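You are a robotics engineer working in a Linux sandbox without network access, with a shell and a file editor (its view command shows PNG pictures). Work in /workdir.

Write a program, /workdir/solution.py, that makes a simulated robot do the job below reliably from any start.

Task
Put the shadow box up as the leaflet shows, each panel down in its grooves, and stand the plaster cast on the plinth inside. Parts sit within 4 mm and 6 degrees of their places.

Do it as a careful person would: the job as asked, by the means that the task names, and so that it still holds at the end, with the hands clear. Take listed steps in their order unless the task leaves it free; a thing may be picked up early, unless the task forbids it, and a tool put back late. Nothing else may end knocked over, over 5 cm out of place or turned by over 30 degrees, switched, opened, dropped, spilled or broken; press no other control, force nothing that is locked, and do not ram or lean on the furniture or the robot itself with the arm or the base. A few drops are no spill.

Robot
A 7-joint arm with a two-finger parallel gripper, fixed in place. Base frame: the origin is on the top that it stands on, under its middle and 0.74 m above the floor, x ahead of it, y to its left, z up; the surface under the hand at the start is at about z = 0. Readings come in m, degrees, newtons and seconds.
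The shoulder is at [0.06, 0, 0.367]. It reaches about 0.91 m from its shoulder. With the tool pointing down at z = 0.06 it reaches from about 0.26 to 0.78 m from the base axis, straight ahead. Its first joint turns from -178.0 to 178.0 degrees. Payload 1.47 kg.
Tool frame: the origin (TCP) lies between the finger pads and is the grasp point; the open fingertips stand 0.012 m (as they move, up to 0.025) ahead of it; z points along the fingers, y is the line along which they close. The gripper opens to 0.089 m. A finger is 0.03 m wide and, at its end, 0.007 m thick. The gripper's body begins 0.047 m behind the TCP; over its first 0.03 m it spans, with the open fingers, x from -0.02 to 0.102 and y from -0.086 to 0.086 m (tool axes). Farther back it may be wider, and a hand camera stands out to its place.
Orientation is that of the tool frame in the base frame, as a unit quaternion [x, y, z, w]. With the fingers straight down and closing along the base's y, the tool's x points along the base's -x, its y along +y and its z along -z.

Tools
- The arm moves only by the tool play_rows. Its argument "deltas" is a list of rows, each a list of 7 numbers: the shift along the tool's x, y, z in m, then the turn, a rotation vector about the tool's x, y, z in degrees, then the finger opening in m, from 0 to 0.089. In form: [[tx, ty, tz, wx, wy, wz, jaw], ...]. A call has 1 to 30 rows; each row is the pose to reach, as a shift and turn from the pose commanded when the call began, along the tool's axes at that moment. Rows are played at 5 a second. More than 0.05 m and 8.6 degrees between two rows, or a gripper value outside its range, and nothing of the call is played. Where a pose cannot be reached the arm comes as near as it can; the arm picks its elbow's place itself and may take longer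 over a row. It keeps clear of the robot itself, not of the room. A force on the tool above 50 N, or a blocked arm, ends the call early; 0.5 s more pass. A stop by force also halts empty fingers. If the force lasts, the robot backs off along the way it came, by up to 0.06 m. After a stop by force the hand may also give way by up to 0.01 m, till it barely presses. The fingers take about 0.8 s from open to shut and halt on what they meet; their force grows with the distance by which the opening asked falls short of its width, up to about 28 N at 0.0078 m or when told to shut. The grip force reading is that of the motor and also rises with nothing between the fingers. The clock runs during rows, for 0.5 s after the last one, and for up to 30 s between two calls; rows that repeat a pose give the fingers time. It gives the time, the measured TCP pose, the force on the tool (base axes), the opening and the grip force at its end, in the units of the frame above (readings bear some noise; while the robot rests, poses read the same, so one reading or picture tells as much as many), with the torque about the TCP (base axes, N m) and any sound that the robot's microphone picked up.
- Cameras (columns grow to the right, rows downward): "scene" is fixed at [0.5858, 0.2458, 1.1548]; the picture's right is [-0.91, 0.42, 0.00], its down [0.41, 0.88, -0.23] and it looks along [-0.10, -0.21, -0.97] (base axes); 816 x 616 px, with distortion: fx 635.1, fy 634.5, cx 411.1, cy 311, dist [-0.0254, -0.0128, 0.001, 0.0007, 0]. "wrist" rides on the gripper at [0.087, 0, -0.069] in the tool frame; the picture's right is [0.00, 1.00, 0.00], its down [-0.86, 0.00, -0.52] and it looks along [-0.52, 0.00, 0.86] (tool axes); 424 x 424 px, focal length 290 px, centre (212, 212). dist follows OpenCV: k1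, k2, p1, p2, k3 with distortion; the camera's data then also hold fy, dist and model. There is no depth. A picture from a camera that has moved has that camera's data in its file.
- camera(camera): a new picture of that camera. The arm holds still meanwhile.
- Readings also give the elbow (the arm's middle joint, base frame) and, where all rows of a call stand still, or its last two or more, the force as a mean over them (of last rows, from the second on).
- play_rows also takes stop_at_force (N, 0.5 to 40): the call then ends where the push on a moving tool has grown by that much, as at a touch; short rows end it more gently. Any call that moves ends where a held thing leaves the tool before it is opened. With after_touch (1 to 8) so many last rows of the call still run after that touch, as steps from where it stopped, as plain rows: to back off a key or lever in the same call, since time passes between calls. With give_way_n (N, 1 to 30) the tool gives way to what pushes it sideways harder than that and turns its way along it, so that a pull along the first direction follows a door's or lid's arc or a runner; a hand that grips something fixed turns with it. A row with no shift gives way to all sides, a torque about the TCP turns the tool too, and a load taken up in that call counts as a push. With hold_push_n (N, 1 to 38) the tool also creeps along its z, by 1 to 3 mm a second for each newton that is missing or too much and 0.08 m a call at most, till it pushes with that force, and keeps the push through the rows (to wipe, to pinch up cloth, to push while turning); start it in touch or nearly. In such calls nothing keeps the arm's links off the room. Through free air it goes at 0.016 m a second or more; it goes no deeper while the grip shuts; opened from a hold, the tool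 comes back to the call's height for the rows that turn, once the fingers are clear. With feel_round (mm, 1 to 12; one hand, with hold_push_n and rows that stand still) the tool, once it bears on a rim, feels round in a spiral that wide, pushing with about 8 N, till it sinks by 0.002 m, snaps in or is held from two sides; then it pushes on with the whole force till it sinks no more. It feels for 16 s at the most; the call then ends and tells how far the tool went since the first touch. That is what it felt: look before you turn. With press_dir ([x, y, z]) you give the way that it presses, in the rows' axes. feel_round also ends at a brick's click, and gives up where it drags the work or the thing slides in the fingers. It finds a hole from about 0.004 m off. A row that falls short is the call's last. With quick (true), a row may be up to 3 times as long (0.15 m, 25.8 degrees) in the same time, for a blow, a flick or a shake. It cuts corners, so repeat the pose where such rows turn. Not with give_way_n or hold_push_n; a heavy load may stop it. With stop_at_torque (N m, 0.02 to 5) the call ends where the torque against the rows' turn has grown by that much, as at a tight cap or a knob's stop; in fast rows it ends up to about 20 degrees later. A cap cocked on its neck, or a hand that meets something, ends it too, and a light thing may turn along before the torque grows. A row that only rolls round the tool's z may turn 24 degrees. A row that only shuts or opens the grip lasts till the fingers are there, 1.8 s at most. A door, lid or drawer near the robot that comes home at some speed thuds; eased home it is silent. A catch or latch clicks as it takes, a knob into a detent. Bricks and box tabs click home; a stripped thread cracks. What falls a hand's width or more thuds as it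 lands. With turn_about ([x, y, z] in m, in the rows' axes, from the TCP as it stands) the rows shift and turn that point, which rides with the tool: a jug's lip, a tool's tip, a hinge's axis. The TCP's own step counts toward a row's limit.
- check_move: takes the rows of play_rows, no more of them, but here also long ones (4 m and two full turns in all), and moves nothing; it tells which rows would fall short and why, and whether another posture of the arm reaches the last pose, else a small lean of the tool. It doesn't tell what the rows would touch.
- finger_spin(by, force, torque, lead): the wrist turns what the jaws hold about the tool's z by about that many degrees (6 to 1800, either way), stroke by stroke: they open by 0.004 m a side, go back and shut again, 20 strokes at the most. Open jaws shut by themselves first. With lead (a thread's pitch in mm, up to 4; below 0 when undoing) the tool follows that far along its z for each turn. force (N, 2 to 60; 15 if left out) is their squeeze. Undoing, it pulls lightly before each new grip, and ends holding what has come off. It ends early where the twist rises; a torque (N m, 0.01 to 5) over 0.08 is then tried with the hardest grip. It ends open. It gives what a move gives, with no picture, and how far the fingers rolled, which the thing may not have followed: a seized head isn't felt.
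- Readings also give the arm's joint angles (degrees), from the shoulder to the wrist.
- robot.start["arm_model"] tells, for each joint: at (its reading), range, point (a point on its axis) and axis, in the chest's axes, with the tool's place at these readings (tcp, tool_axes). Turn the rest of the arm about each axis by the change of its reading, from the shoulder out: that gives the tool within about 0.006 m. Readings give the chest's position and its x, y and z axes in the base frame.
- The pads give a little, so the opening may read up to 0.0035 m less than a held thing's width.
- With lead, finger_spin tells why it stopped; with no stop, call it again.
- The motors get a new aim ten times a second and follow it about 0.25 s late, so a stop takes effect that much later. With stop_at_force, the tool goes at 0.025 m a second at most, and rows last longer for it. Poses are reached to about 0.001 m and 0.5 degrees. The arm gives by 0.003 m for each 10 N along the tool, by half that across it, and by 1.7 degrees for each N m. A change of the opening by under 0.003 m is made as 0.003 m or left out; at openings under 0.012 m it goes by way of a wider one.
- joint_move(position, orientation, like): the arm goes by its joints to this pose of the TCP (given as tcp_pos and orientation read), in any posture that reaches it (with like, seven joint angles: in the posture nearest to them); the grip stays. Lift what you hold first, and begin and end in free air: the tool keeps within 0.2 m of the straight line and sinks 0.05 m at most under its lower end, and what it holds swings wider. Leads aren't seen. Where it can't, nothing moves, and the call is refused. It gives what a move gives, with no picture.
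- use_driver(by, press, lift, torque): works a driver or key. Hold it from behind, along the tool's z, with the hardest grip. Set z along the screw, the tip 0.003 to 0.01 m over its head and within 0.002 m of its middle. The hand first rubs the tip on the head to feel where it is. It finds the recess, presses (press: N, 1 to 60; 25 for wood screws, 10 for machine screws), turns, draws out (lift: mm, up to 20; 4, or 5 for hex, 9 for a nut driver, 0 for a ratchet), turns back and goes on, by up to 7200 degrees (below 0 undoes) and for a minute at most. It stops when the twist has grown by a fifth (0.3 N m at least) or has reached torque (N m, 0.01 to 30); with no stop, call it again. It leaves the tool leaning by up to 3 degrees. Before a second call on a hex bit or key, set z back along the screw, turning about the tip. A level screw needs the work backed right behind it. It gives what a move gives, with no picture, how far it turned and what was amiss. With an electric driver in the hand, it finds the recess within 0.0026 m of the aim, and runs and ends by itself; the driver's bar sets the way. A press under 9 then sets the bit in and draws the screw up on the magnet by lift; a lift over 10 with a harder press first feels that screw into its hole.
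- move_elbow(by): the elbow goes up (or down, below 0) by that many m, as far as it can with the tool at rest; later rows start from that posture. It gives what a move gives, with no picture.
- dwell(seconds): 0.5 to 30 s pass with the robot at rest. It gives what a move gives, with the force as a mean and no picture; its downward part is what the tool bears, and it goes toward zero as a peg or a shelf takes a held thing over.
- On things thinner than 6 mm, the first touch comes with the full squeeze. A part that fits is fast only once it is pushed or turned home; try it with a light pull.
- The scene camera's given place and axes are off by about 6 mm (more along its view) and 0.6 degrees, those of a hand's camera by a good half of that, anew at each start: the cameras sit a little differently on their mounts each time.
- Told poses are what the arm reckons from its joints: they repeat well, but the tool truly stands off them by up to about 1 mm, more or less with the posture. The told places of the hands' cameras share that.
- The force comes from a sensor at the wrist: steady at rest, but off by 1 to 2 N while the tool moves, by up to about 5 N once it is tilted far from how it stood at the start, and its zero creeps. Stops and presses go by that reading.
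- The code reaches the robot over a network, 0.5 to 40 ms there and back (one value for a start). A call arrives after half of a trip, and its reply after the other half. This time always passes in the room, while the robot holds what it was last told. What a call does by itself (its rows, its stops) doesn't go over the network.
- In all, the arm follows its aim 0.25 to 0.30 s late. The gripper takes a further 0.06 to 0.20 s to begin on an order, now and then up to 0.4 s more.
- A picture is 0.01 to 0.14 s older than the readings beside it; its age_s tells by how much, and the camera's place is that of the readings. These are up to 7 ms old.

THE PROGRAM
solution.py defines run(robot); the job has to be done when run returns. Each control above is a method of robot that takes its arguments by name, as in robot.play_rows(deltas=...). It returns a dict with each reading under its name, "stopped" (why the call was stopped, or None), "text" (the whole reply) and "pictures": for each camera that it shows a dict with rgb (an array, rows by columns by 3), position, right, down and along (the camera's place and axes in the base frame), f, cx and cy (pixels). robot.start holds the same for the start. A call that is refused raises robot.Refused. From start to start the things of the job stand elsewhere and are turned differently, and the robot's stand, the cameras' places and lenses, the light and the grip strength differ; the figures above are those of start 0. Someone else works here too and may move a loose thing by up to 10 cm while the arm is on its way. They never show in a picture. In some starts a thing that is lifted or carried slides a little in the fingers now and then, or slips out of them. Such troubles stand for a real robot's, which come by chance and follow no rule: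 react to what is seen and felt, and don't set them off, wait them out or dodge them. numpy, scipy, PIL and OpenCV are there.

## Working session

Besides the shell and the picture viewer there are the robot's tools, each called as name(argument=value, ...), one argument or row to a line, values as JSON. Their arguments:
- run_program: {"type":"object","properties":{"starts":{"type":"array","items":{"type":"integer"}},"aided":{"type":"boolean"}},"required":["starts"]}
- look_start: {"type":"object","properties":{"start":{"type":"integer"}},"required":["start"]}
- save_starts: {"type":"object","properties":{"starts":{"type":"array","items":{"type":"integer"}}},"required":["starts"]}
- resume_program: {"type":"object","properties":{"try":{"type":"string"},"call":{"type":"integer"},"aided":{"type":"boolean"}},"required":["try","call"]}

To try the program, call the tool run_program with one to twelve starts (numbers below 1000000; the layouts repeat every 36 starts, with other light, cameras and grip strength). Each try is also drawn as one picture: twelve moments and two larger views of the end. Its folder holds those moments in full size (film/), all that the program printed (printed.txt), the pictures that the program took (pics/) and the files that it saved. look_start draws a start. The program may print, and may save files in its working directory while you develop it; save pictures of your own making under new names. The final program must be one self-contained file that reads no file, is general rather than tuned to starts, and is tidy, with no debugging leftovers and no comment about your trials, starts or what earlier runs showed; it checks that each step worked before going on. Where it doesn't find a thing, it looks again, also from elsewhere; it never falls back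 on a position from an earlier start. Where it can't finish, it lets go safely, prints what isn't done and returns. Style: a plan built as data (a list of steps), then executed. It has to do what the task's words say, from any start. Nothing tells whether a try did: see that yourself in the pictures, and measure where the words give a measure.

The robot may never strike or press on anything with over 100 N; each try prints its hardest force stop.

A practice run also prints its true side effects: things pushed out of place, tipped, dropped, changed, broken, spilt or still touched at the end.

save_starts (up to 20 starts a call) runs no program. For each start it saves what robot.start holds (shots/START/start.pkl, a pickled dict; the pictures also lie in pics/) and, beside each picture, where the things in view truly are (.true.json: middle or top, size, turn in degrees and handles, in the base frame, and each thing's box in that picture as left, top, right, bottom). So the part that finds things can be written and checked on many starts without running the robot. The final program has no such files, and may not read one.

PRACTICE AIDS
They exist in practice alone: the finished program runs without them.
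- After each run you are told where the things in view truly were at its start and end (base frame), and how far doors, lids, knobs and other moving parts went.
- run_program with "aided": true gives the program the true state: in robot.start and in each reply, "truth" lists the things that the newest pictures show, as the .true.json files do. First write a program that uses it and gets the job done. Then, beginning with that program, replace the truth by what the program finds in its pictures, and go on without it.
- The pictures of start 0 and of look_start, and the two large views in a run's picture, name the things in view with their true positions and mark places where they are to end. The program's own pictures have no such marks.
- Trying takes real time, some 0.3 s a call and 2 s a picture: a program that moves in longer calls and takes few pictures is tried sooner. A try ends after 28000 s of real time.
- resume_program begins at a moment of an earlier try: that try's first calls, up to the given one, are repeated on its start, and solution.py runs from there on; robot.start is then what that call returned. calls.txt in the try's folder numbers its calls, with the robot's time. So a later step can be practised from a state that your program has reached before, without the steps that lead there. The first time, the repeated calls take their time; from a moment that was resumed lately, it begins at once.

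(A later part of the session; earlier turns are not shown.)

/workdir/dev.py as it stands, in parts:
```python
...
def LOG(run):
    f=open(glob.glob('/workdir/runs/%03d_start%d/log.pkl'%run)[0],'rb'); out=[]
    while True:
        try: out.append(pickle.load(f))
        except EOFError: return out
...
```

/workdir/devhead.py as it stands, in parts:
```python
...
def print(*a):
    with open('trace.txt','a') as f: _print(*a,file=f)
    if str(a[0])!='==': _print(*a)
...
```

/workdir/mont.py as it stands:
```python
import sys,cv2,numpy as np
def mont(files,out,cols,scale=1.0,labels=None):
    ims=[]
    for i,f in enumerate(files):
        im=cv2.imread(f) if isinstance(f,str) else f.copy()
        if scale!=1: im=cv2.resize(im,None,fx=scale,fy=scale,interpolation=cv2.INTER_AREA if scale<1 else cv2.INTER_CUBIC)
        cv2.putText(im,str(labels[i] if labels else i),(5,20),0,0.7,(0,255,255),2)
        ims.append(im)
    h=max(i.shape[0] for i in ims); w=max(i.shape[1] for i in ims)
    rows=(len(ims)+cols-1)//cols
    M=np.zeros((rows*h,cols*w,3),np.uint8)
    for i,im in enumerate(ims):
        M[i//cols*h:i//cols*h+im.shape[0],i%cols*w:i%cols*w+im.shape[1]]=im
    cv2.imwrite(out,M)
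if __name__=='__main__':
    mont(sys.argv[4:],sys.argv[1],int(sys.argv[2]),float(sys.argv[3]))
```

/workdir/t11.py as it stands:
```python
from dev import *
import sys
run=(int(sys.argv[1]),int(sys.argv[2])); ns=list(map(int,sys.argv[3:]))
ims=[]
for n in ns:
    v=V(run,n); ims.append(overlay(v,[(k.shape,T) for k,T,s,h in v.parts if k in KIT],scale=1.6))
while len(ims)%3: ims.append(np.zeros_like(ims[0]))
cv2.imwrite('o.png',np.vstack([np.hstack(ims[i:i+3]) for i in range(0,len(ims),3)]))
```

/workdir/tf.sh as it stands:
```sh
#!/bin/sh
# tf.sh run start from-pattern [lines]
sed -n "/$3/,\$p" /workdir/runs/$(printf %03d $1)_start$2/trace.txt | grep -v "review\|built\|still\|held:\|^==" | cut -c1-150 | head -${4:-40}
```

View /workdir/runs/057_start373/film.png

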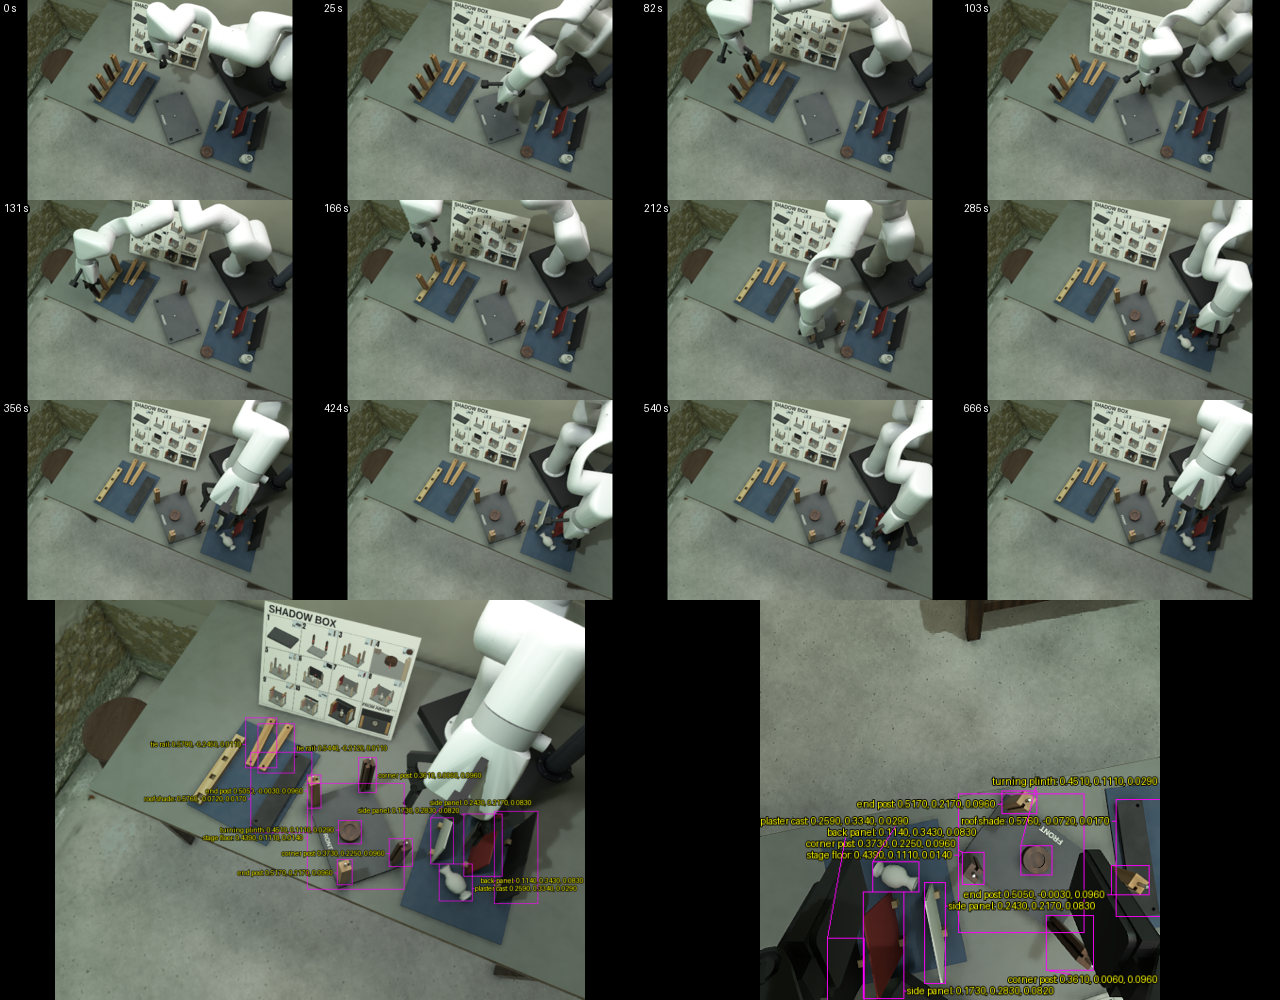

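View /workdir/runs/057_start374/film.png

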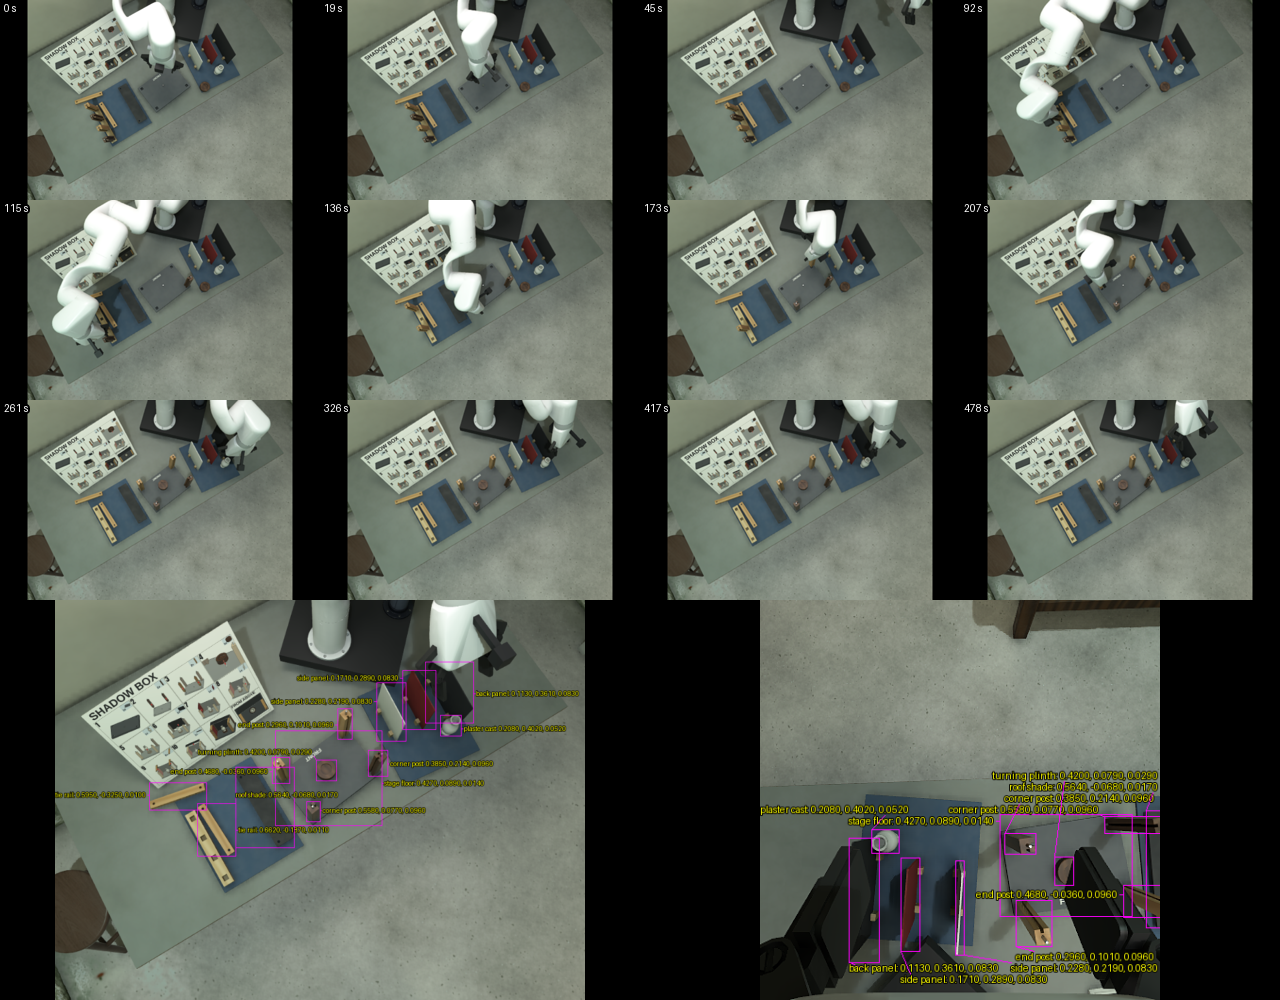

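```bash
cd /workdir; ./tf.sh 57 373 "has been moved" 70; echo ------; ./tf.sh 57 374 "has been moved" 24
```

```text
plaster cast: the cast has been moved
  t271 v39 find: cast 1.5069 [289.17 293.55 30.74 85.24 15.13 17.83]
  t271 v39    fit: share 0.59 sup 94 [288.86 294.49 34.05 82.15 14.39 17.83]
  t271 v39 choose: inf None None None
  t286 v40 pick: share 0.67 sup 153 [-0.04 0.93 -0.16 -1.71 0.38 -2.78]
  t286 v40 choose: inf None None None
  t286 v40 drag: [272.49 336.67 75.67 0. 180. 0. ] [50.  86.6  0. ]
  t296 v41 pick: share 0.72 sup 248 [ 0.24 1.07 0.1 -0.81 0.07 0.48]
  t319 v44 find: cast 1.8223 [266.44 286.65 36.12 82.42 7.7 9.4 ]
  t319 v44    fit: share 0.60 sup 106 [267.39 288.16 37.89 80.75 9.72 11.98]
  t319 v44 choose: inf None None None
  t333 v45 pick: share 0.63 sup 163 [ 0.15 0.05 -0.22 -0.46 0.14 -3.57]
  t333 v45 choose: inf None None None
  t333 v45 drag: [256.48 331.95 78.14 180. 0. 0. ] [50.  86.6  0. ]
  t339 v46 pick: share 0.71 sup 256 [-0.14 -1.38 -0.2 -0.13 -0.09 4.26]
  t359 v49 find: cast 1.8758 [271.53 288.64 30.59 83.05 14.58 9.63]
  t359 v49    fit: share 0.50 sup 115 [270.88 288.66 32.33 84.17 14.38 9.34]
  t359 v49 choose: inf None None None
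  t374 v50 pick: share 0.58 sup 178 [ 0.02 0.07 -0.26 -0.34 -0.48 2.92]
  t374 v50 choose: inf None None None
  t374 v50 drag: [259.15 332.71 75.94 180. 0. 0. ] [17.36 98.48  0.  ]
  t381 v51 pick: share 0.69 sup 272 [-0.28 0.36 -0.08 -1.92 -0.27 1.77]
  t400 v54 find: red panel 0.9879 [169.63 285.19 155.08 -4.18 -1.24 45.31]
  t400 v54    fit: share 0.61 sup 150 [171.73 284.17 155.26 -3.21 -0.97 46.07]
  t400 v54 find: cast 1.8735 [270.24 288.37 34.43 81.41 13.44 7.92]
  t400 v54    fit: share 0.60 sup 109 [270.78 288.64 34.98 80.36 13.45 8.47]
  t400 v54 choose: inf None None None
  t418 v55 pick: share 0.64 sup 172 [-0.1 -0.77 -0.43 0.3 0.36 -2.84]
  t418 v55 choose: inf None None None
  t418 v55 drag: [258.98 332.41 75.06 173.87 -46.59 -0. ] [17.36 98.48  0.  ]
  t425 v56 pick: share 0.71 sup 266 [ 0.15 0.91 -0.06 -0.44 0.31 4.43]
  t446 v59 find: cast 1.8841 [271.17 287.05 28.29 86.34 13.37 9.5 ]
  t446 v59    fit: share 0.61 sup 113 [270.28 288.47 32.18 82.78 12.73 9.24]
  t446 v59 choose: inf None None None
  t458 v60 pick: share 0.70 sup 171 [ 0.51 1.68 0.21 -1.41 0.4 -3.73]
  t458 v60 choose: inf None None None
  t458 v60 drag: [259.3 332.17 75.2 173.87 -46.59 -0. ] [17.36 98.48  0.  ]
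  t466 v61 pick: share 0.69 sup 265 [ 0.33 0.77 -0.2 -0.14 0.05 3.8 ]
  t486 v64 find: cast 1.8824 [271.19 287.53 34.96 86.76 9.12 13.89]
  t486 v64    fit: share 0.61 sup 109 [271.16 288.44 34.42 82.03 9.23 13.97]
  t486 v64 choose: inf None None None
  t498 v65 pick: share 0.64 sup 171 [ 0.36 0.01 -0.55 -0.48 0.29 3.73]
  t498 v65 choose: inf None None None
  t498 v65 drag: [259.63 332.55 75.4 173.87 -46.59 -0. ] [17.36 98.48  0.  ]
  t504 v66 pick: share 0.69 sup 264 [ 0.1 0.6 -0.2 -0.42 -0. -4.04]
  t525 v69 find: cast 1.9153 [270.85 287.36 32.88 83.6 12.3 10.14]
  t525 v69    fit: share 0.62 sup 113 [270.88 288.35 33.54 81.49 12.22 10.66]
  t525 v69 choose: inf None None None
  t536 v70 pick: share 0.53 sup 168 [-0.25 1.55 1.65 -2.68 0.37 1.54]
  t536 v70 choose: inf None None None
  t536 v70 drag: [259.2 330.07 74.71 0. 180. 0. ] [50.  86.6  0. ]
  t545 v71 pick: share 0.62 sup 262 [ 0.5 0.16 -1.83 1.29 -0.27 0.76]
  t567 v74 find: cast 1.9073 [269.12 286.54 30.76 81.58 11.02 7.79]
  t567 v74    fit: share 0.64 sup 114 [270.75 288.24 34.35 79.43 12.9 10.01]
  t567 v74 choose: inf None None None
  t578 v75 pick: share 0.70 sup 171 [-0.09 0.31 0.05 -0.42 -0.21 -2.23]
  t578 v75 choose: inf None None None
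  t578 v75 drag: [259.09 331.49 74.21 0. 180. 0. ] [50.  86.6  0. ]
  t587 v76 pick: share 0.69 sup 264 [ 0.13 1.72 -0.43 0.77 -0.16 -2.38]
  t609 v79 find: cast 1.9422 [269.99 287.44 29.83 81.28 10.97 8.52]
  t609 v79    fit: share 0.63 sup 115 [270.56 288.37 34. 79.95 12.16 10.05]
  t609 v79 choose: inf None None None
  t623 v80 pick: share 0.66 sup 171 [ 0.27 0.14 -0.29 -0.05 0.13 -0.83]
  t623 v80 choose: inf None None None
  t623 v80 drag: [259.31 332.17 74.32 0. 180. 0. ] [50.  86.6  0. ]
  t633 v81 pick: share 0.71 sup 264 [ 0.04 0.69 0.17 0.18 -0.18 -1.15]
  t655 v84 find: cast 1.8778 [270.39 286.36 29.69 85.77 5.58 13.7 ]
  t655 v84    fit: share 0.64 sup 115 [270.57 288.19 33.53 81.82 6.3 15.8 ]
stopped: the plaster cast couldn't be fitted
not done: plaster cast
------
plaster cast: the cast has been moved
  t265 v39 find: cast 1.1227 [207.66 402.4 106.42 -2.29 -3.24 -5.87]
  t265 v39    fit: share 0.68 sup 22 [205.11 403.81 105.47 -2.33 -3.17 -5.92]
  t265 v39 choose: inf None None None
  t280 v40 pick: share 0.86 sup 98 [ 3.08 -0.8 -2.42 1.26 3.12 9.96]
  t280 v40 choose: inf None None None
plaster cast: there is no way to take the cast
  t289 v43 find: cast 1.4781 [208.29 400.22 98.49 -0.82 -1.61 6.33]
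  t289 v43    fit: share 0.84 sup 16 [206.31 402.24 98.55 -0.48 -1.21 6.34]
  t289 v43 choose: inf None None None
  t304 v44 pick: share 0.87 sup 98 [ 1.23 -0.47 -0.34 0.25 1.36 -3.21]
  t304 v44 choose: inf None None None
plaster cast: there is no way to take the cast
  t311 v47 find: cast 1.4753 [207.32 399.34 100.82 -1.1 -2.89 -6.76]
  t311 v47    fit: share 0.79 sup 17 [205.18 402.23 99.34 -0.68 -2.81 -6.64]
  t311 v47 choose: inf None None None
  t326 v48 pick: share 0.86 sup 94 [ 2.65 0. -0.96 0.26 2.82 4.11]
  t326 v48 choose: inf None None None
plaster cast: there is no way to take the cast
  t333 v51 find: cast 1.4663 [208.78 401.34 100.32 -0.74 -1.71 3.83]
  t333 v51    fit: share 0.76 sup 18 [206.56 401.71 98.49 -0.38 -1.17 3.79]
  t333 v51 choose: inf None None None
  t348 v52 pick: share 0.87 sup 94 [ 1.29 -0.13 -0.19 0.14 1.19 4.02]
  t348 v52 choose: inf None None None
```

```bash
cd /workdir; cat dev.py; cat devhead.py; cat t15.py | head -40; cat drops.py | head -30
```

```text
import glob,pickle,sys,os
exec(''.join(open(f).read() for f in sorted(glob.glob('/workdir/src/*.py'))))
from mont import mont
np.set_printoptions(precision=2,suppress=True,linewidth=160)
def load(f,me,o=0.089):
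    return View(pickle.load(open(f,'rb'))['pictures']['wrist'],o,me)
def show(T): 
    return '(%.2f %.2f %.2f | yaw %.2f tilt %.2f)'%(*(T[:3,3]*1000),heading(T[:3,0]),tilt(T))
def overlay(view,items,scale=2,others=(),crop=None,gamma=0.7):
    im=(255*(np.clip(view.image,0,255)[...,::-1]/255.)**gamma).astype(np.uint8)
    im=cv2.resize(im,None,fx=scale,fy=scale,interpolation=cv2.INTER_CUBIC)
    for sh,T in items:
        e=Edges(view,sh,T,[o for o in others if o[1] is not T],4.0)
        if not len(e.points): continue
        pk,m=e.match(np.zeros(len(e.points)),0.6)
        for p,mm in zip(e.pixels,m):
            cv2.circle(im,tuple(np.rint(((p+0.5)*scale-0.5)*8).astype(int)),6,(0,255,0) if mm>0.4 else (0,0,255),-1,cv2.LINE_AA,3)
    if crop is not None:
        x0,y0,x1,y1=[int(c*scale) for c in crop]; im=im[y0:y1,x0:x1]
    return im
def edge_report(views,shape,T,others=(),width=1.5):
    """mean miss per edge, in mm, along the outward directions of the shape frame"""
    out={}
    for v in views:
        e=Edges(v,shape,T,others,5.0)
        if not len(e.points): continue
        off,J=e.linearise(np.eye(4),T); pk,m=e.match(off,width)
        for i in range(len(m)):
            if m[i]>0.3: out.setdefault(e.ids[i],[]).append((J[i,:3],pk[i]-off[i],e.local[i]))
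    return out
def fit_dims(make,x0,views,T,leeway,others=(),widths=(2.5,1.5,1,0.7,0.6),sig=3.0):
    """make(x)->shape ; Gauss-Newton on dims (mm) and pose"""
    x=np.array(x0,float)
    for w in widths:
      for it in range(3):
        rows=[];ys=[];ws=[]
        sh=make(x); alts=[make(x+0.002*np.eye(len(x))[k]) for k in range(len(x))]
        for v in views:
            e=Edges(v,sh,T,others,max(4,round(3*w)))
            if not len(e.points): continue
            eye=apply(inv(T),v.camera[:3,3]); P=sh.edges(eye)[0]
            off,J=e.linearise(np.eye(4),T); pk,m=e.match(off,w)
            cols=[]
            for a in alts:
                Q=a.edges(eye)[0]; idx=cKDTree(Q).query(apply(inv(T),e.points))[1]; d=(Q[idx]-apply(inv(T),e.points))/0.002
                d[np.linalg.norm(d,axis=1)>0.003]=0
                cols.append((J[:,:3]*d).sum(1))
            rows.append(np.c_[J[:,:6],np.array(cols).T]); ys.append(pk-off); ws.append(m*e.weights/0.5)
        A=np.concatenate(rows);y=np.concatenate(ys);W=np.concatenate(ws)
        H=A.T@(A*W[:,None])+np.diag(np.r_[leeway,np.full(len(x),sig)]**-2.)
        s=np.linalg.solve(H,A.T@(W*y)); T=T@twist(s); x=x+s[6:]
    return x,T,np.sqrt(np.diag(np.linalg.inv(H)))[6:]
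U=spread((1,1,1),(1,1,1))
def loadv(f,me=None):
    d=pickle.load(open(f,'rb')); return View(d['pictures']['wrist'],d['opening'],d['me'] if me is None else me)
def trace(*a): pass
KN={k.name:k for k in (FLOOR,CORNER_POST,END_POST,PLINTH,CAST,BACK_PANEL,RED_PANEL,WHITE_PANEL,RAIL,ROOF,STAND,RACK,HOLDER,BLOCK,LEAFLET)}
def V(run,n,me=None):
    run="%03d_*"%run if isinstance(run,int) else "%03d_start%d"%run
    f=glob.glob(f'/workdir/runs/{run}/v{n:03d}.pkl')[0]
    d=pickle.load(open(f,'rb')); p=dict(d['pic']); p['rgb']=cv2.imdecode(p['png'],1)
    v=View(p,d['opening'],d['me'] if me is None else me); v.d=d
    v.parts=[(KN[n],(v.tool@d['in_hand'] if h else T),s,h) for n,T,s,h in d['parts']]
    return v
def dataset(run,s):
    me=pickle.load(open(f'/workdir/runs/{run:03d}_start{s}/me.pkl','rb'))
    return [V((run,s),n,me) for n in range(10)]
def true_parts(s):
    from tr import truth
    T=truth(s%36); out=[]
    back=[np.array(t['centre']) for t in T if t['name']=='back panel'][0]
    for t in T:
        c=np.array(t['centre'])
        k={'stage floor':FLOOR,'corner post':CORNER_POST,'end post':END_POST,'back panel':BACK_PANEL,'tie rail':RAIL,'roof shade':ROOF,'turning plinth':PLINTH,'plaster cast':CAST}.get(t['name'])
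        if t['name']=='side panel': k=RED_PANEL if np.linalg.norm(c-back)<0.13 else WHITE_PANEL
        if k is None: continue
        top=k.skin[:,2].max()+(0.009 if k is FLOOR else 0)
        out.append((k,upright(c,t['yaw'])@shift(z=t['size'][2]/2-top),t['tilt']))
    return out
SETS=[37,39,40,41,44,48,50,53,56,59,62,69]

def LOG(run):
    f=open(glob.glob('/workdir/runs/%03d_start%d/log.pkl'%run)[0],'rb'); out=[]
    while True:
        try: out.append(pickle.load(f))
        except EOFError: return out
def joint_dims(make,x0,groups,leeway,widths=(2.5,1.5,1.0,0.7,0.7),sig=1.0):
    """groups: [(views,T,others)], shared dims"""
    x=np.array(x0,float); Ts=[g[1] for g in groups]; n=len(x); G=len(groups)
    for w in widths:
      for it in range(2):
        H=np.diag(np.r_[np.tile(leeway,G),np.broadcast_to(sig,n)]**-2.); b=np.zeros(len(H)); b[6*G:]=-(x-x0)/np.broadcast_to(sig,n)**2
        sh=make(x); alts=[make(x+0.002*np.eye(n)[k]) for k in range(n)]; sh_=[]
        for g,(views,_,others) in enumerate(groups):
          T=Ts[g]; a_=b_=0
          for v in views:
            e=Edges(v,sh,T,others,max(4,round(3*w)))
            if not len(e.points): continue
            eye=apply(inv(T),v.camera[:3,3]); L=apply(inv(T),e.points)
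            off,J=e.linearise(np.eye(4),T); pk,m=e.match(off,w); a_+=(m*e.weights).sum(); b_+=e.weights.sum()
            A=np.zeros((len(off),len(H))); A[:,6*g:6*g+6]=J[:,:6]
            for k,a in enumerate(alts):
                Q=a.edges(eye)[0]; d=(Q[cKDTree(Q).query(L)[1]]-L)/0.002; d[np.linalg.norm(d,axis=1)>0.003]=0
                A[:,6*G+k]=(J[:,:3]*d).sum(1)
            W=m*e.weights/0.5; H+=A.T@(A*W[:,None]); b+=A.T@(W*(pk-off))
          sh_.append(a_/max(b_,1e-9))
        s=np.linalg.solve(H,b); x=x+s[6*G:]; Ts=[T@twist(s[6*g:6*g+6]) for g,T in enumerate(Ts)]
    return x,Ts,np.array(sh_)
def vnums(run,step,tag):
    t=open('/workdir/runs/%03d_start%d/trace.txt'%run).read().split('== '+step)[1].split('\n== ')[0]
    return sorted({int(l.split()[1][1:]) for l in t.split('\n') if ' '+tag+':' in l})
class _R: pass
def job_at(run,n):
    from tr import start
    r=_R(); r.start=start(0); v=V(run,n); j=Job(r); b=j.bench; b.parts=[]; b.fixtures=[]; b.grey=v.d['grey']; b.boards=v.d.get('boards',[]); j.arm.mount_error[:]=v.mount_error
    for k,T,s,h in v.parts:
        if k is FLOOR: b.floor.pose=T
        elif k is LEAFLET: b.leaflet.pose=T
        elif k in KIT: b.parts.append(Thing(k,T))
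        else: b.fixtures.append(Thing(k,T))
    for p in b.parts: b.judge(p)
    for k in set(KIT):
        b.parts+=[Thing(k) for _ in range(KIT.count(k)-sum(p.kind is k for p in b.parts))]
    return j,v
def lastv(run): return len(glob.glob('/workdir/runs/%03d_start%d/v*.pkl'%run))-1


import pickle
np.set_printoptions(precision=2,suppress=True,linewidth=200)
_U=spread((1,1,1),(1,1,1))
_N=[0]; _ARM=[None]
def trace(tag,*a):
    out=[]
    for x in a:
        if isinstance(x,Fit): out.append('share %.2f sup %d'%(x.share,x.sought))
        elif isinstance(x,np.ndarray) and x.shape==(4,4): out.append(str(untwist(x)/_U).replace('  ',' ').replace('  ',' ').replace('  ',' '))
        elif isinstance(x,float): out.append('%.4f'%x)
        else: out.append(str(x).replace('\n','; ')[:330])
    with open('trace.txt','a') as f: _print('  t%.0f v%d %s:'%(_ARM[0].state['time_s'] if _ARM[0] else 0,_N[0]-1,tag),*out,file=f)
import builtins; _print=builtins.print
def print(*a):
    with open('trace.txt','a') as f: _print(*a,file=f)
    if str(a[0])!='==': _print(*a)
_init=Arm.__init__
def _i(self,robot): _init(self,_Rob(robot)); _ARM[0]=self
Arm.__init__=_i
def _look(self):
    r=self.robot.camera(camera="wrist"); p=r["pictures"]["wrist"]
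    v=View(p,self.opening,self.mount_error); ch=v.tool[:3,3]-self.tool[:3,3]; self.bias,self.aim=self.bias+ch,pose(ch)@self.aim
    q={k:w for k,w in p.items() if k!='rgb'}; q['png']=cv2.imencode('.png',np.asarray(p['rgb']))[1]
    J=_JOB[0]
    pickle.dump(dict(pic=q,opening=self.opening,me=self.mount_error.copy(),truth=r.get('truth'),t=self.state['time_s'],
        parts=[(a.kind.name,a.pose,a.step is not None,a is J.held) for a in J.bench.others()],grey=J.bench.grey,boards=J.bench.boards,in_hand=J.in_hand),open('v%03d.pkl'%_N[0],'wb')); _N[0]+=1
    T=r.get('truth')
    if T and J.held:
        k=J.held.kind; P=v.tool@J.in_hand; c=apply(P,(k.skin.max(0)+k.skin.min(0))/2)
        t=min(T,key=lambda t:np.linalg.norm(c-t['centre'])); trace('TRUTH',t['name'],(apply(inv(v.tool),t['centre'])-apply(inv(v.tool),c))/MM,t['tilt'])
    return v
Arm.look=_look
_LOG=[]
class _Rob:
    def __init__(s,r): s.r=r; s.start=r.start; s.Refused=r.Refused
    def __getattr__(s,n):
        def f(**k):
            x=getattr(s.r,n)(**k)
            if n!='camera':
                _LOG.append((n,k,{a:b for a,b in x.items() if a not in('pictures','truth')})); pickle.dump(_LOG[-1],open('log.pkl','ab'))
            return x
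        return f

_JOB=[None]; _ji=Job.__init__
def _j(self,robot): _ji(self,robot); _JOB[0]=self
Job.__init__=_j
# sight variants against outcome
from dev import *
import re
KS={s.name:s for s in PLAN}; rows=[]
for a in sys.argv[1:]:
  for d in sorted(glob.glob('runs/%03d_start*'%int(a))):
    run=(int(a),int(d.split('start')[1])); step=None; n=None
    for l in open(d+'/trace.txt'):
        if l.startswith('=='): step=KS[l[3:].strip()]
        if ' built:' in l: n=int(l.split()[1][1:])
        if ' down: ' in l and 'set down' not in l and n is not None:
            z=float(l.split('[')[1].split(']')[0].split()[2]); v=V(run,n)
            built=[(k.shape,T) for k,T,s,h in v.parts if s or k is FLOOR]; others=[(k.shape,T) for k,T,s,h in v.parts if not(s or k is FLOOR)]
            F=built[0][1]; P=apply(F,step.place[:3,3]); lw=spread((1.5,1.5,0.05),(0.02,0.02,0.4))
            rs=[fit([v],built,lw,others),fit([v],built,lw,others,wide=False,widths=(2,1.3,0.9,0.6)),fit([v],built,lw*[.5,.5,1,1,1,.5],others)]
            ds=[(F[:3,:3].T@(apply(r.move,P)-P))[:2]*1000 for r in rs]
            rows.append((run,n,step.name,z>3,[(r.share,r.sought) for r in rs],ds,v.tool[2,2])); n=None
pickle.dump(rows,open('tmp/sight.pkl','wb'))

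import time
_R=np.random.default_rng(int(time.time()))
_D=[0]; _S=[0]
def snap(job,tag):
    pic=job.arm.robot.camera(camera='scene'); _S[0]+=1
    cv2.imwrite('s%02d_%s.png'%(_S[0],tag),np.asarray(pic['pictures']['scene']['rgb'])[...,::-1])
    pickle.dump(pic.get('truth'),open('s%02d.pkl'%_S[0],'wb'))
_seat=Job.seat
def _drop_seat(job,step):
    if DROPS.get(step.name,0)<=0: return _seat(job,step)
    DROPS[step.name]-=1; arm,p=job.arm,job.held; _TRIES[0]=0
    _,place=job.planner.goal(step,p,job.in_hand,job.grip.opening)
    tg=shift(z=step.kind.entry+0.038)@job.bench.floor.pose@place@inv(job.in_hand)
    if abs(arm.kinematics.posture(tg)[4])>120: return _seat(job,step)
    rows,last=[],arm.aim
    for target in job.planner.route(arm.line(tg),p,job.in_hand):
        st=untwist(inv(last)@target); c=int(max(np.linalg.norm(st[:3])/0.035,np.linalg.norm(st[3:])/(7.5*DEG)))+1
        rows+=[last@twist(st*s) for s in np.linspace(0,1,c+1)[1:]]; last=target
    n=int(_R.integers(0,len(rows))); k=max(0,n-15)
    if k: arm.follow(rows[:k])
    k=k if k==0 or not arm.state['stopped'] else None
    if k is None: return _seat(job,step)
    steps=[untwist(inv(arm.aim)@r) for r in rows[k:n+3]]; w=job.grip.hold.width+0.008
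    arm.state=arm.robot.play_rows(deltas=[[*map(float,s[:3]),*np.degrees(s[3:]).tolist(),0.0 if i+k<n else w] for i,s in enumerate(steps)]); arm.aim=arm.tool
    arm.set_jaw(w); arm.set_jaw(0); print('DROP',step.name,n,len(rows),arm.opening)
    job.check_hold(); _seat(job,step)
Job.seat=_drop_seat
_TRIES=[0]; _tackle=Job.tackle; _LAST=[None]
class Enough(Exception): pass
```

```bash
cd /workdir; export OMP_NUM_THREADS=1 OPENBLAS_NUM_THREADS=1; cat > tmp/a.py <<'EOF'
from dev import *
L=LOG((57,373))
for n,k,x in L:
    if 286<x['time_s']<312 or 333<x['time_s']<352:
        print('%.1f'%x['time_s'],n,{a:b for a,b in k.items() if a not in('deltas','like','position','orientation')},np.round(np.array(x['tcp_pos'])*1000,1),x['force'],x['opening'],(x['stopped'] or '')[:100])
EOF
PYTHONPATH=. python tmp/a.py; python t11.py 57 373 37 38 39 41 46; cp o.png tmp/o1.png
```

```text
Traceback (most recent call last):
  File "/workdir/tmp/a.py", line 1, in <module>
    from dev import *
  File "/workdir/dev.py", line 2, in <module>
    exec(''.join(open(f).read() for f in sorted(glob.glob('/workdir/src/*.py'))))
    ~~~~^^^^^^^^^^^^^^^^^^^^^^^^^^^^^^^^^^^^^^^^^^^^^^^^^^^^^^^^^^^^^^^^^^^^^^^^^
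  File "<string>", line 10, in <module>
ModuleNotFoundError: No module named 'cv2'
```

View /workdir/o.png

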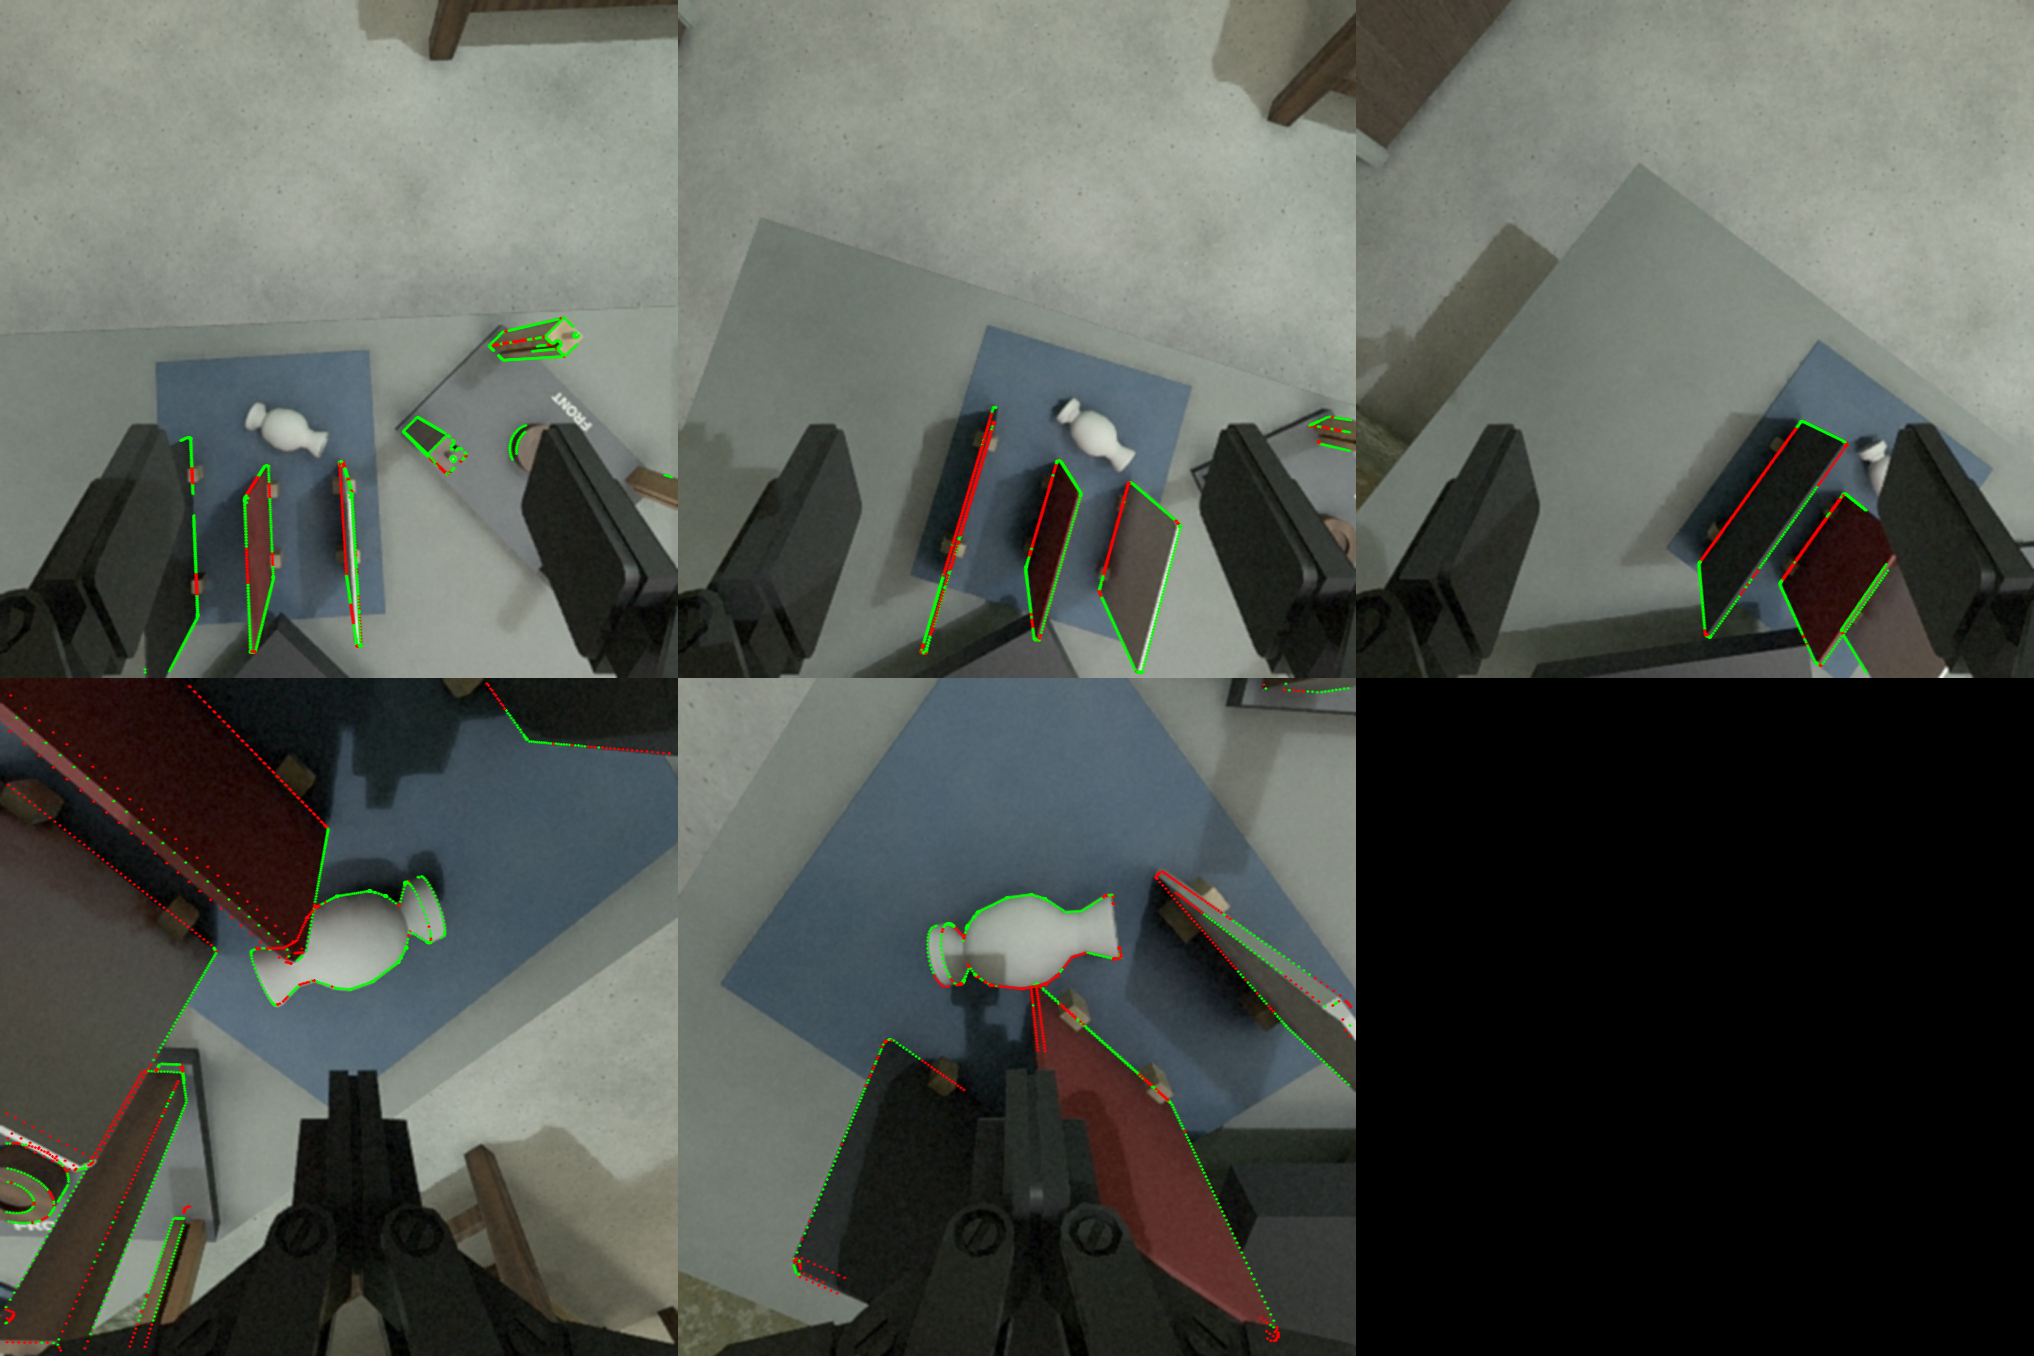

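```bash
cd /workdir; export OMP_NUM_THREADS=1 OPENBLAS_NUM_THREADS=1; cp tmp/a.py t16.py; python t16.py; grep -n "drag:" -A8 runs/057_start373/trace.txt | head -30 | cut -c1-200
```

```text
290.9 joint_move {} [274.8 340.2 269.4] [0.2, 0.2, -0.9] 0.0889 
292.5 joint_move {} [274.3 339.8 270.4] [0.3, 0.3, -0.8] 0.0889 
294.8 joint_move {} [272.5 337.7 270.2] [0.0, 0.4, -0.3] 0.0889 
296.5 play_rows {} [272.6 336.8 175.8] [0.1, 0.4, -0.6] 0.0 
297.7 play_rows {} [273.  337.5 151.7] [0.1, 0.5, -0.5] 0.0 
301.1 play_rows {'stop_at_force': 5} [273.3 337.   85.9] [0.1, 0.7, -0.3] 0.0 
302.8 play_rows {'stop_at_force': 4} [274.1 337.8  75.4] [-0.1, 0.3, 0.5] 0.0 stopped in row 6: the force on the tool changed by as much as was asked; the commanded pose now lies
307.6 play_rows {'hold_push_n': 4, 'press_dir': [1.2246467991473532e-16, -1.2246467991473532e-16, 1.0]} [323.4 423.8  48.1] [0.3, 0.4, 0.1] 0.0 
308.3 play_rows {} [323.  423.3  56.8] [0.1, 0.5, -0.7] 0.0 
309.4 play_rows {} [323.3 423.9 157.6] [0.3, 0.3, -0.6] 0.0 
310.6 play_rows {} [323.3 424.1 270.1] [0.2, 0.3, -0.4] 0.0889 
333.4 joint_move {} [256.1 334.  270.8] [0.4, 0.3, -1.0] 0.0889 
338.1 joint_move {} [256.3 333.9 270.3] [0.4, 0.7, -0.7] 0.0889 
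339.2 play_rows {} [256.6 333.1 177.8] [0.4, 0.6, -0.6] 0.0 
340.8 play_rows {} [256.2 333.6 154.3] [0.5, 0.8, -0.2] 0.0 
344.1 play_rows {'stop_at_force': 5} [256.5 333.6  88.5] [0.1, 0.3, -0.3] 0.0 
345.9 play_rows {'stop_at_force': 4} [256.2 333.5  75.9] [0.5, 0.5, 0.5] 0.0 stopped in row 6: the force on the tool changed by as much as was asked; the commanded pose now lies
350.6 play_rows {'hold_push_n': 4, 'press_dir': [-0.0, -1.2246467991473532e-16, 1.0]} [306.2 419.9  44.8] [0.3, 0.4, -0.4] 0.0 
351.4 play_rows {} [306.3 420.   54.1] [0.3, 0.7, -0.4] 0.0 
128:  t286 v40 drag: [272.49 336.67 75.67 0. 180. 0. ] [50.  86.6  0. ]
129-  t296 v41 still: share 0.86 sup 97 [ 0.71 0.08 0.02 -0.03 0.38 0.06]
130-  t296 v41 pick: share 0.72 sup 248 [ 0.24 1.07 0.1 -0.81 0.07 0.48]
131-== plaster cast
132-  t319 v44 review: red panel share 0.67 sup 129 [ 0.15 -0.48 1.01 -0.23 0.12 0.26]
133-  t319 v44 review: back panel share 0.63 sup 131 [ 1.36 0.44 -2.12 -0.09 -0.04 -0.08]
134-  t319 v44 review: white panel share 0.83 sup 119 [-0.19 0.66 0.82 -1. -0.12 -0.34]
135-  t319 v44 review: roof shade share 0.89 sup 20 [-0.26 1.08 0.2 0.03 0.02 -0.23]
136-  t319 v44 review: tie rail share 0.00 sup 0 [0. 0. 0. 0. 0. 0.]
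--
145:  t333 v45 drag: [256.48 331.95 78.14 180. 0. 0. ] [50.  86.6  0. ]
146-  t339 v46 still: share 0.73 sup 91 [ 0.17 -0.39 0.33 -0.05 -0.16 -0.03]
147-  t339 v46 pick: share 0.71 sup 256 [-0.14 -1.38 -0.2 -0.13 -0.09 4.26]
148-== plaster cast
149-  t359 v49 review: red panel share 0.64 sup 143 [ 1. -0.23 0.82 0.63 0.07 0.25]
150-  t359 v49 review: back panel share 0.56 sup 140 [-0.99 -0.82 -2.08 -0.07 -0.19 -0.2 ]
151-  t359 v49 review: white panel share 0.71 sup 127 [ 0.14 2.5 -0.13 -0.85 -0.27 -0.06]
152-  t359 v49 review: roof shade share 0.76 sup 12 [-1.11 -0.68 -0.12 -0.02 -0.06 0.25]
153-  t359 v49 review: tie rail share 0.00 sup 0 [0. 0. 0. 0. 0. 0.]
--
162:  t374 v50 drag: [259.15 332.71 75.94 180. 0. 0. ] [17.36 98.48  0.  ]
163-  t381 v51 still: share 0.80 sup 99 [-0.52 -0.31 0.09 -0.27 -0.88 -0.08]
164-  t381 v51 pick: share 0.69 sup 272 [-0.28 0.36 -0.08 -1.92 -0.27 1.77]
165-== plaster cast
166-  t400 v54 review: red panel share 0.32 sup 153 [-0.54 3.43 0.15 -1.43 0.14 0.32]
167-  t400 v54 review: back panel share 0.70 sup 149 [ 1.13 -0.56 1.08 0.21 0.07 -0.25]
168-  t400 v54 review: white panel share 0.85 sup 122 [ 1.38 1.27 1.65 -0.94 -0.03 -0.43]
169-  t400 v54 review: roof shade share 0.87 sup 3 [-0.49 0. 0. 0. 0. 0.05]
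170-  t400 v54 review: tie rail share 0.00 sup 0 [0. 0. 0. 0. 0. 0.]
--
```

```bash
cd /workdir; export OMP_NUM_THREADS=1 OPENBLAS_NUM_THREADS=1; grep -n "has been moved" -B12 runs/057_start373/trace.txt | cut -c1-200;  grep -n "has been moved" -B8 runs/057_start374/trace.txt | cut -c1-200; python t11.py 57 373 34 35 36; cat t11.py
```

```text
101-  t234 v32 lift: 0.0578 0.4000
102-  t241 v33 held: share 0.71 sup 155 [ 0.42 -0.52 -0.37 -0.33 -0.08 -0. ]
103-  t241 v33 ways: 48 [48, 47, 47, 47, 47, -18, -30, 48, -31, -30, -31, -42]
104-  t241 v33 slid: share 0.71 sup 155 [ 0.42 -0.52 -0.37 -0.33 -0.08 -0. ] 48
105-  t241 v33 built: share 0.79 sup 135 [-0.43 -0.59 0.04 -0.01 -0.01 0.07]
106-  t248 v33 down: [-0.05  0.26 -0.17] [0.2, 0.4, -0.8] True
107-  t251 v34 pick: share 0.78 sup 162 [-0.3 -0.1 0.3 -0.05 0.03 0.01]
108-== plaster cast
109-  t251 v34 choose: 0.0772 [ 0. 0. -38. 0. 180. 0.] 0.0615 True
110-  t259 v35 still: share 0.76 sup 99 [-2.02 -1.38 -0.16 0.17 -0.34 0.01]
111-  t259 v35 pick: share 0.86 sup 99 [-1.65 -1.44 -0.87 1.01 -2.06 1.3 ]
112-  t261 v36 still: share 0.14 sup 141 [ 3.81 -1.24 0.03 0.02 0.11 0. ]
113:plaster cast: the cast has been moved
103-  t242 v33 built: share 0.86 sup 117 [ 0. -0.28 -0.05 0.01 -0.01 -0.04]
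104-  t249 v33 down: [ 0.25 -0.19 -0.05] [-0.6, 0.4, 0.6] True
105-  t252 v34 pick: share 0.79 sup 128 [ 0.27 -0.13 0.14 0. -0.22 -0. ]
106-== plaster cast
107-  t252 v34 choose: 0.1701 [ 0. 0. -38. 178.46 23.49 0. ] 0.0615 True
108-  t256 v35 still: share 0.96 sup 96 [-0. -0.04 -0.02 -0.4 -0.07 0.04]
109-  t256 v35 pick: share 0.97 sup 96 [-0.03 -0.01 -0.06 -0.53 -0.09 0. ]
110-  t259 v36 still: share 0.16 sup 137 [ 1.05 -1.01 0.12 0.03 0.01 -0. ]
111:plaster cast: the cast has been moved
from dev import *
import sys
run=(int(sys.argv[1]),int(sys.argv[2])); ns=list(map(int,sys.argv[3:]))
ims=[]
for n in ns:
    v=V(run,n); ims.append(overlay(v,[(k.shape,T) for k,T,s,h in v.parts if k in KIT],scale=1.6))
while len(ims)%3: ims.append(np.zeros_like(ims[0]))
cv2.imwrite('o.png',np.vstack([np.hstack(ims[i:i+3]) for i in range(0,len(ims),3)]))
```

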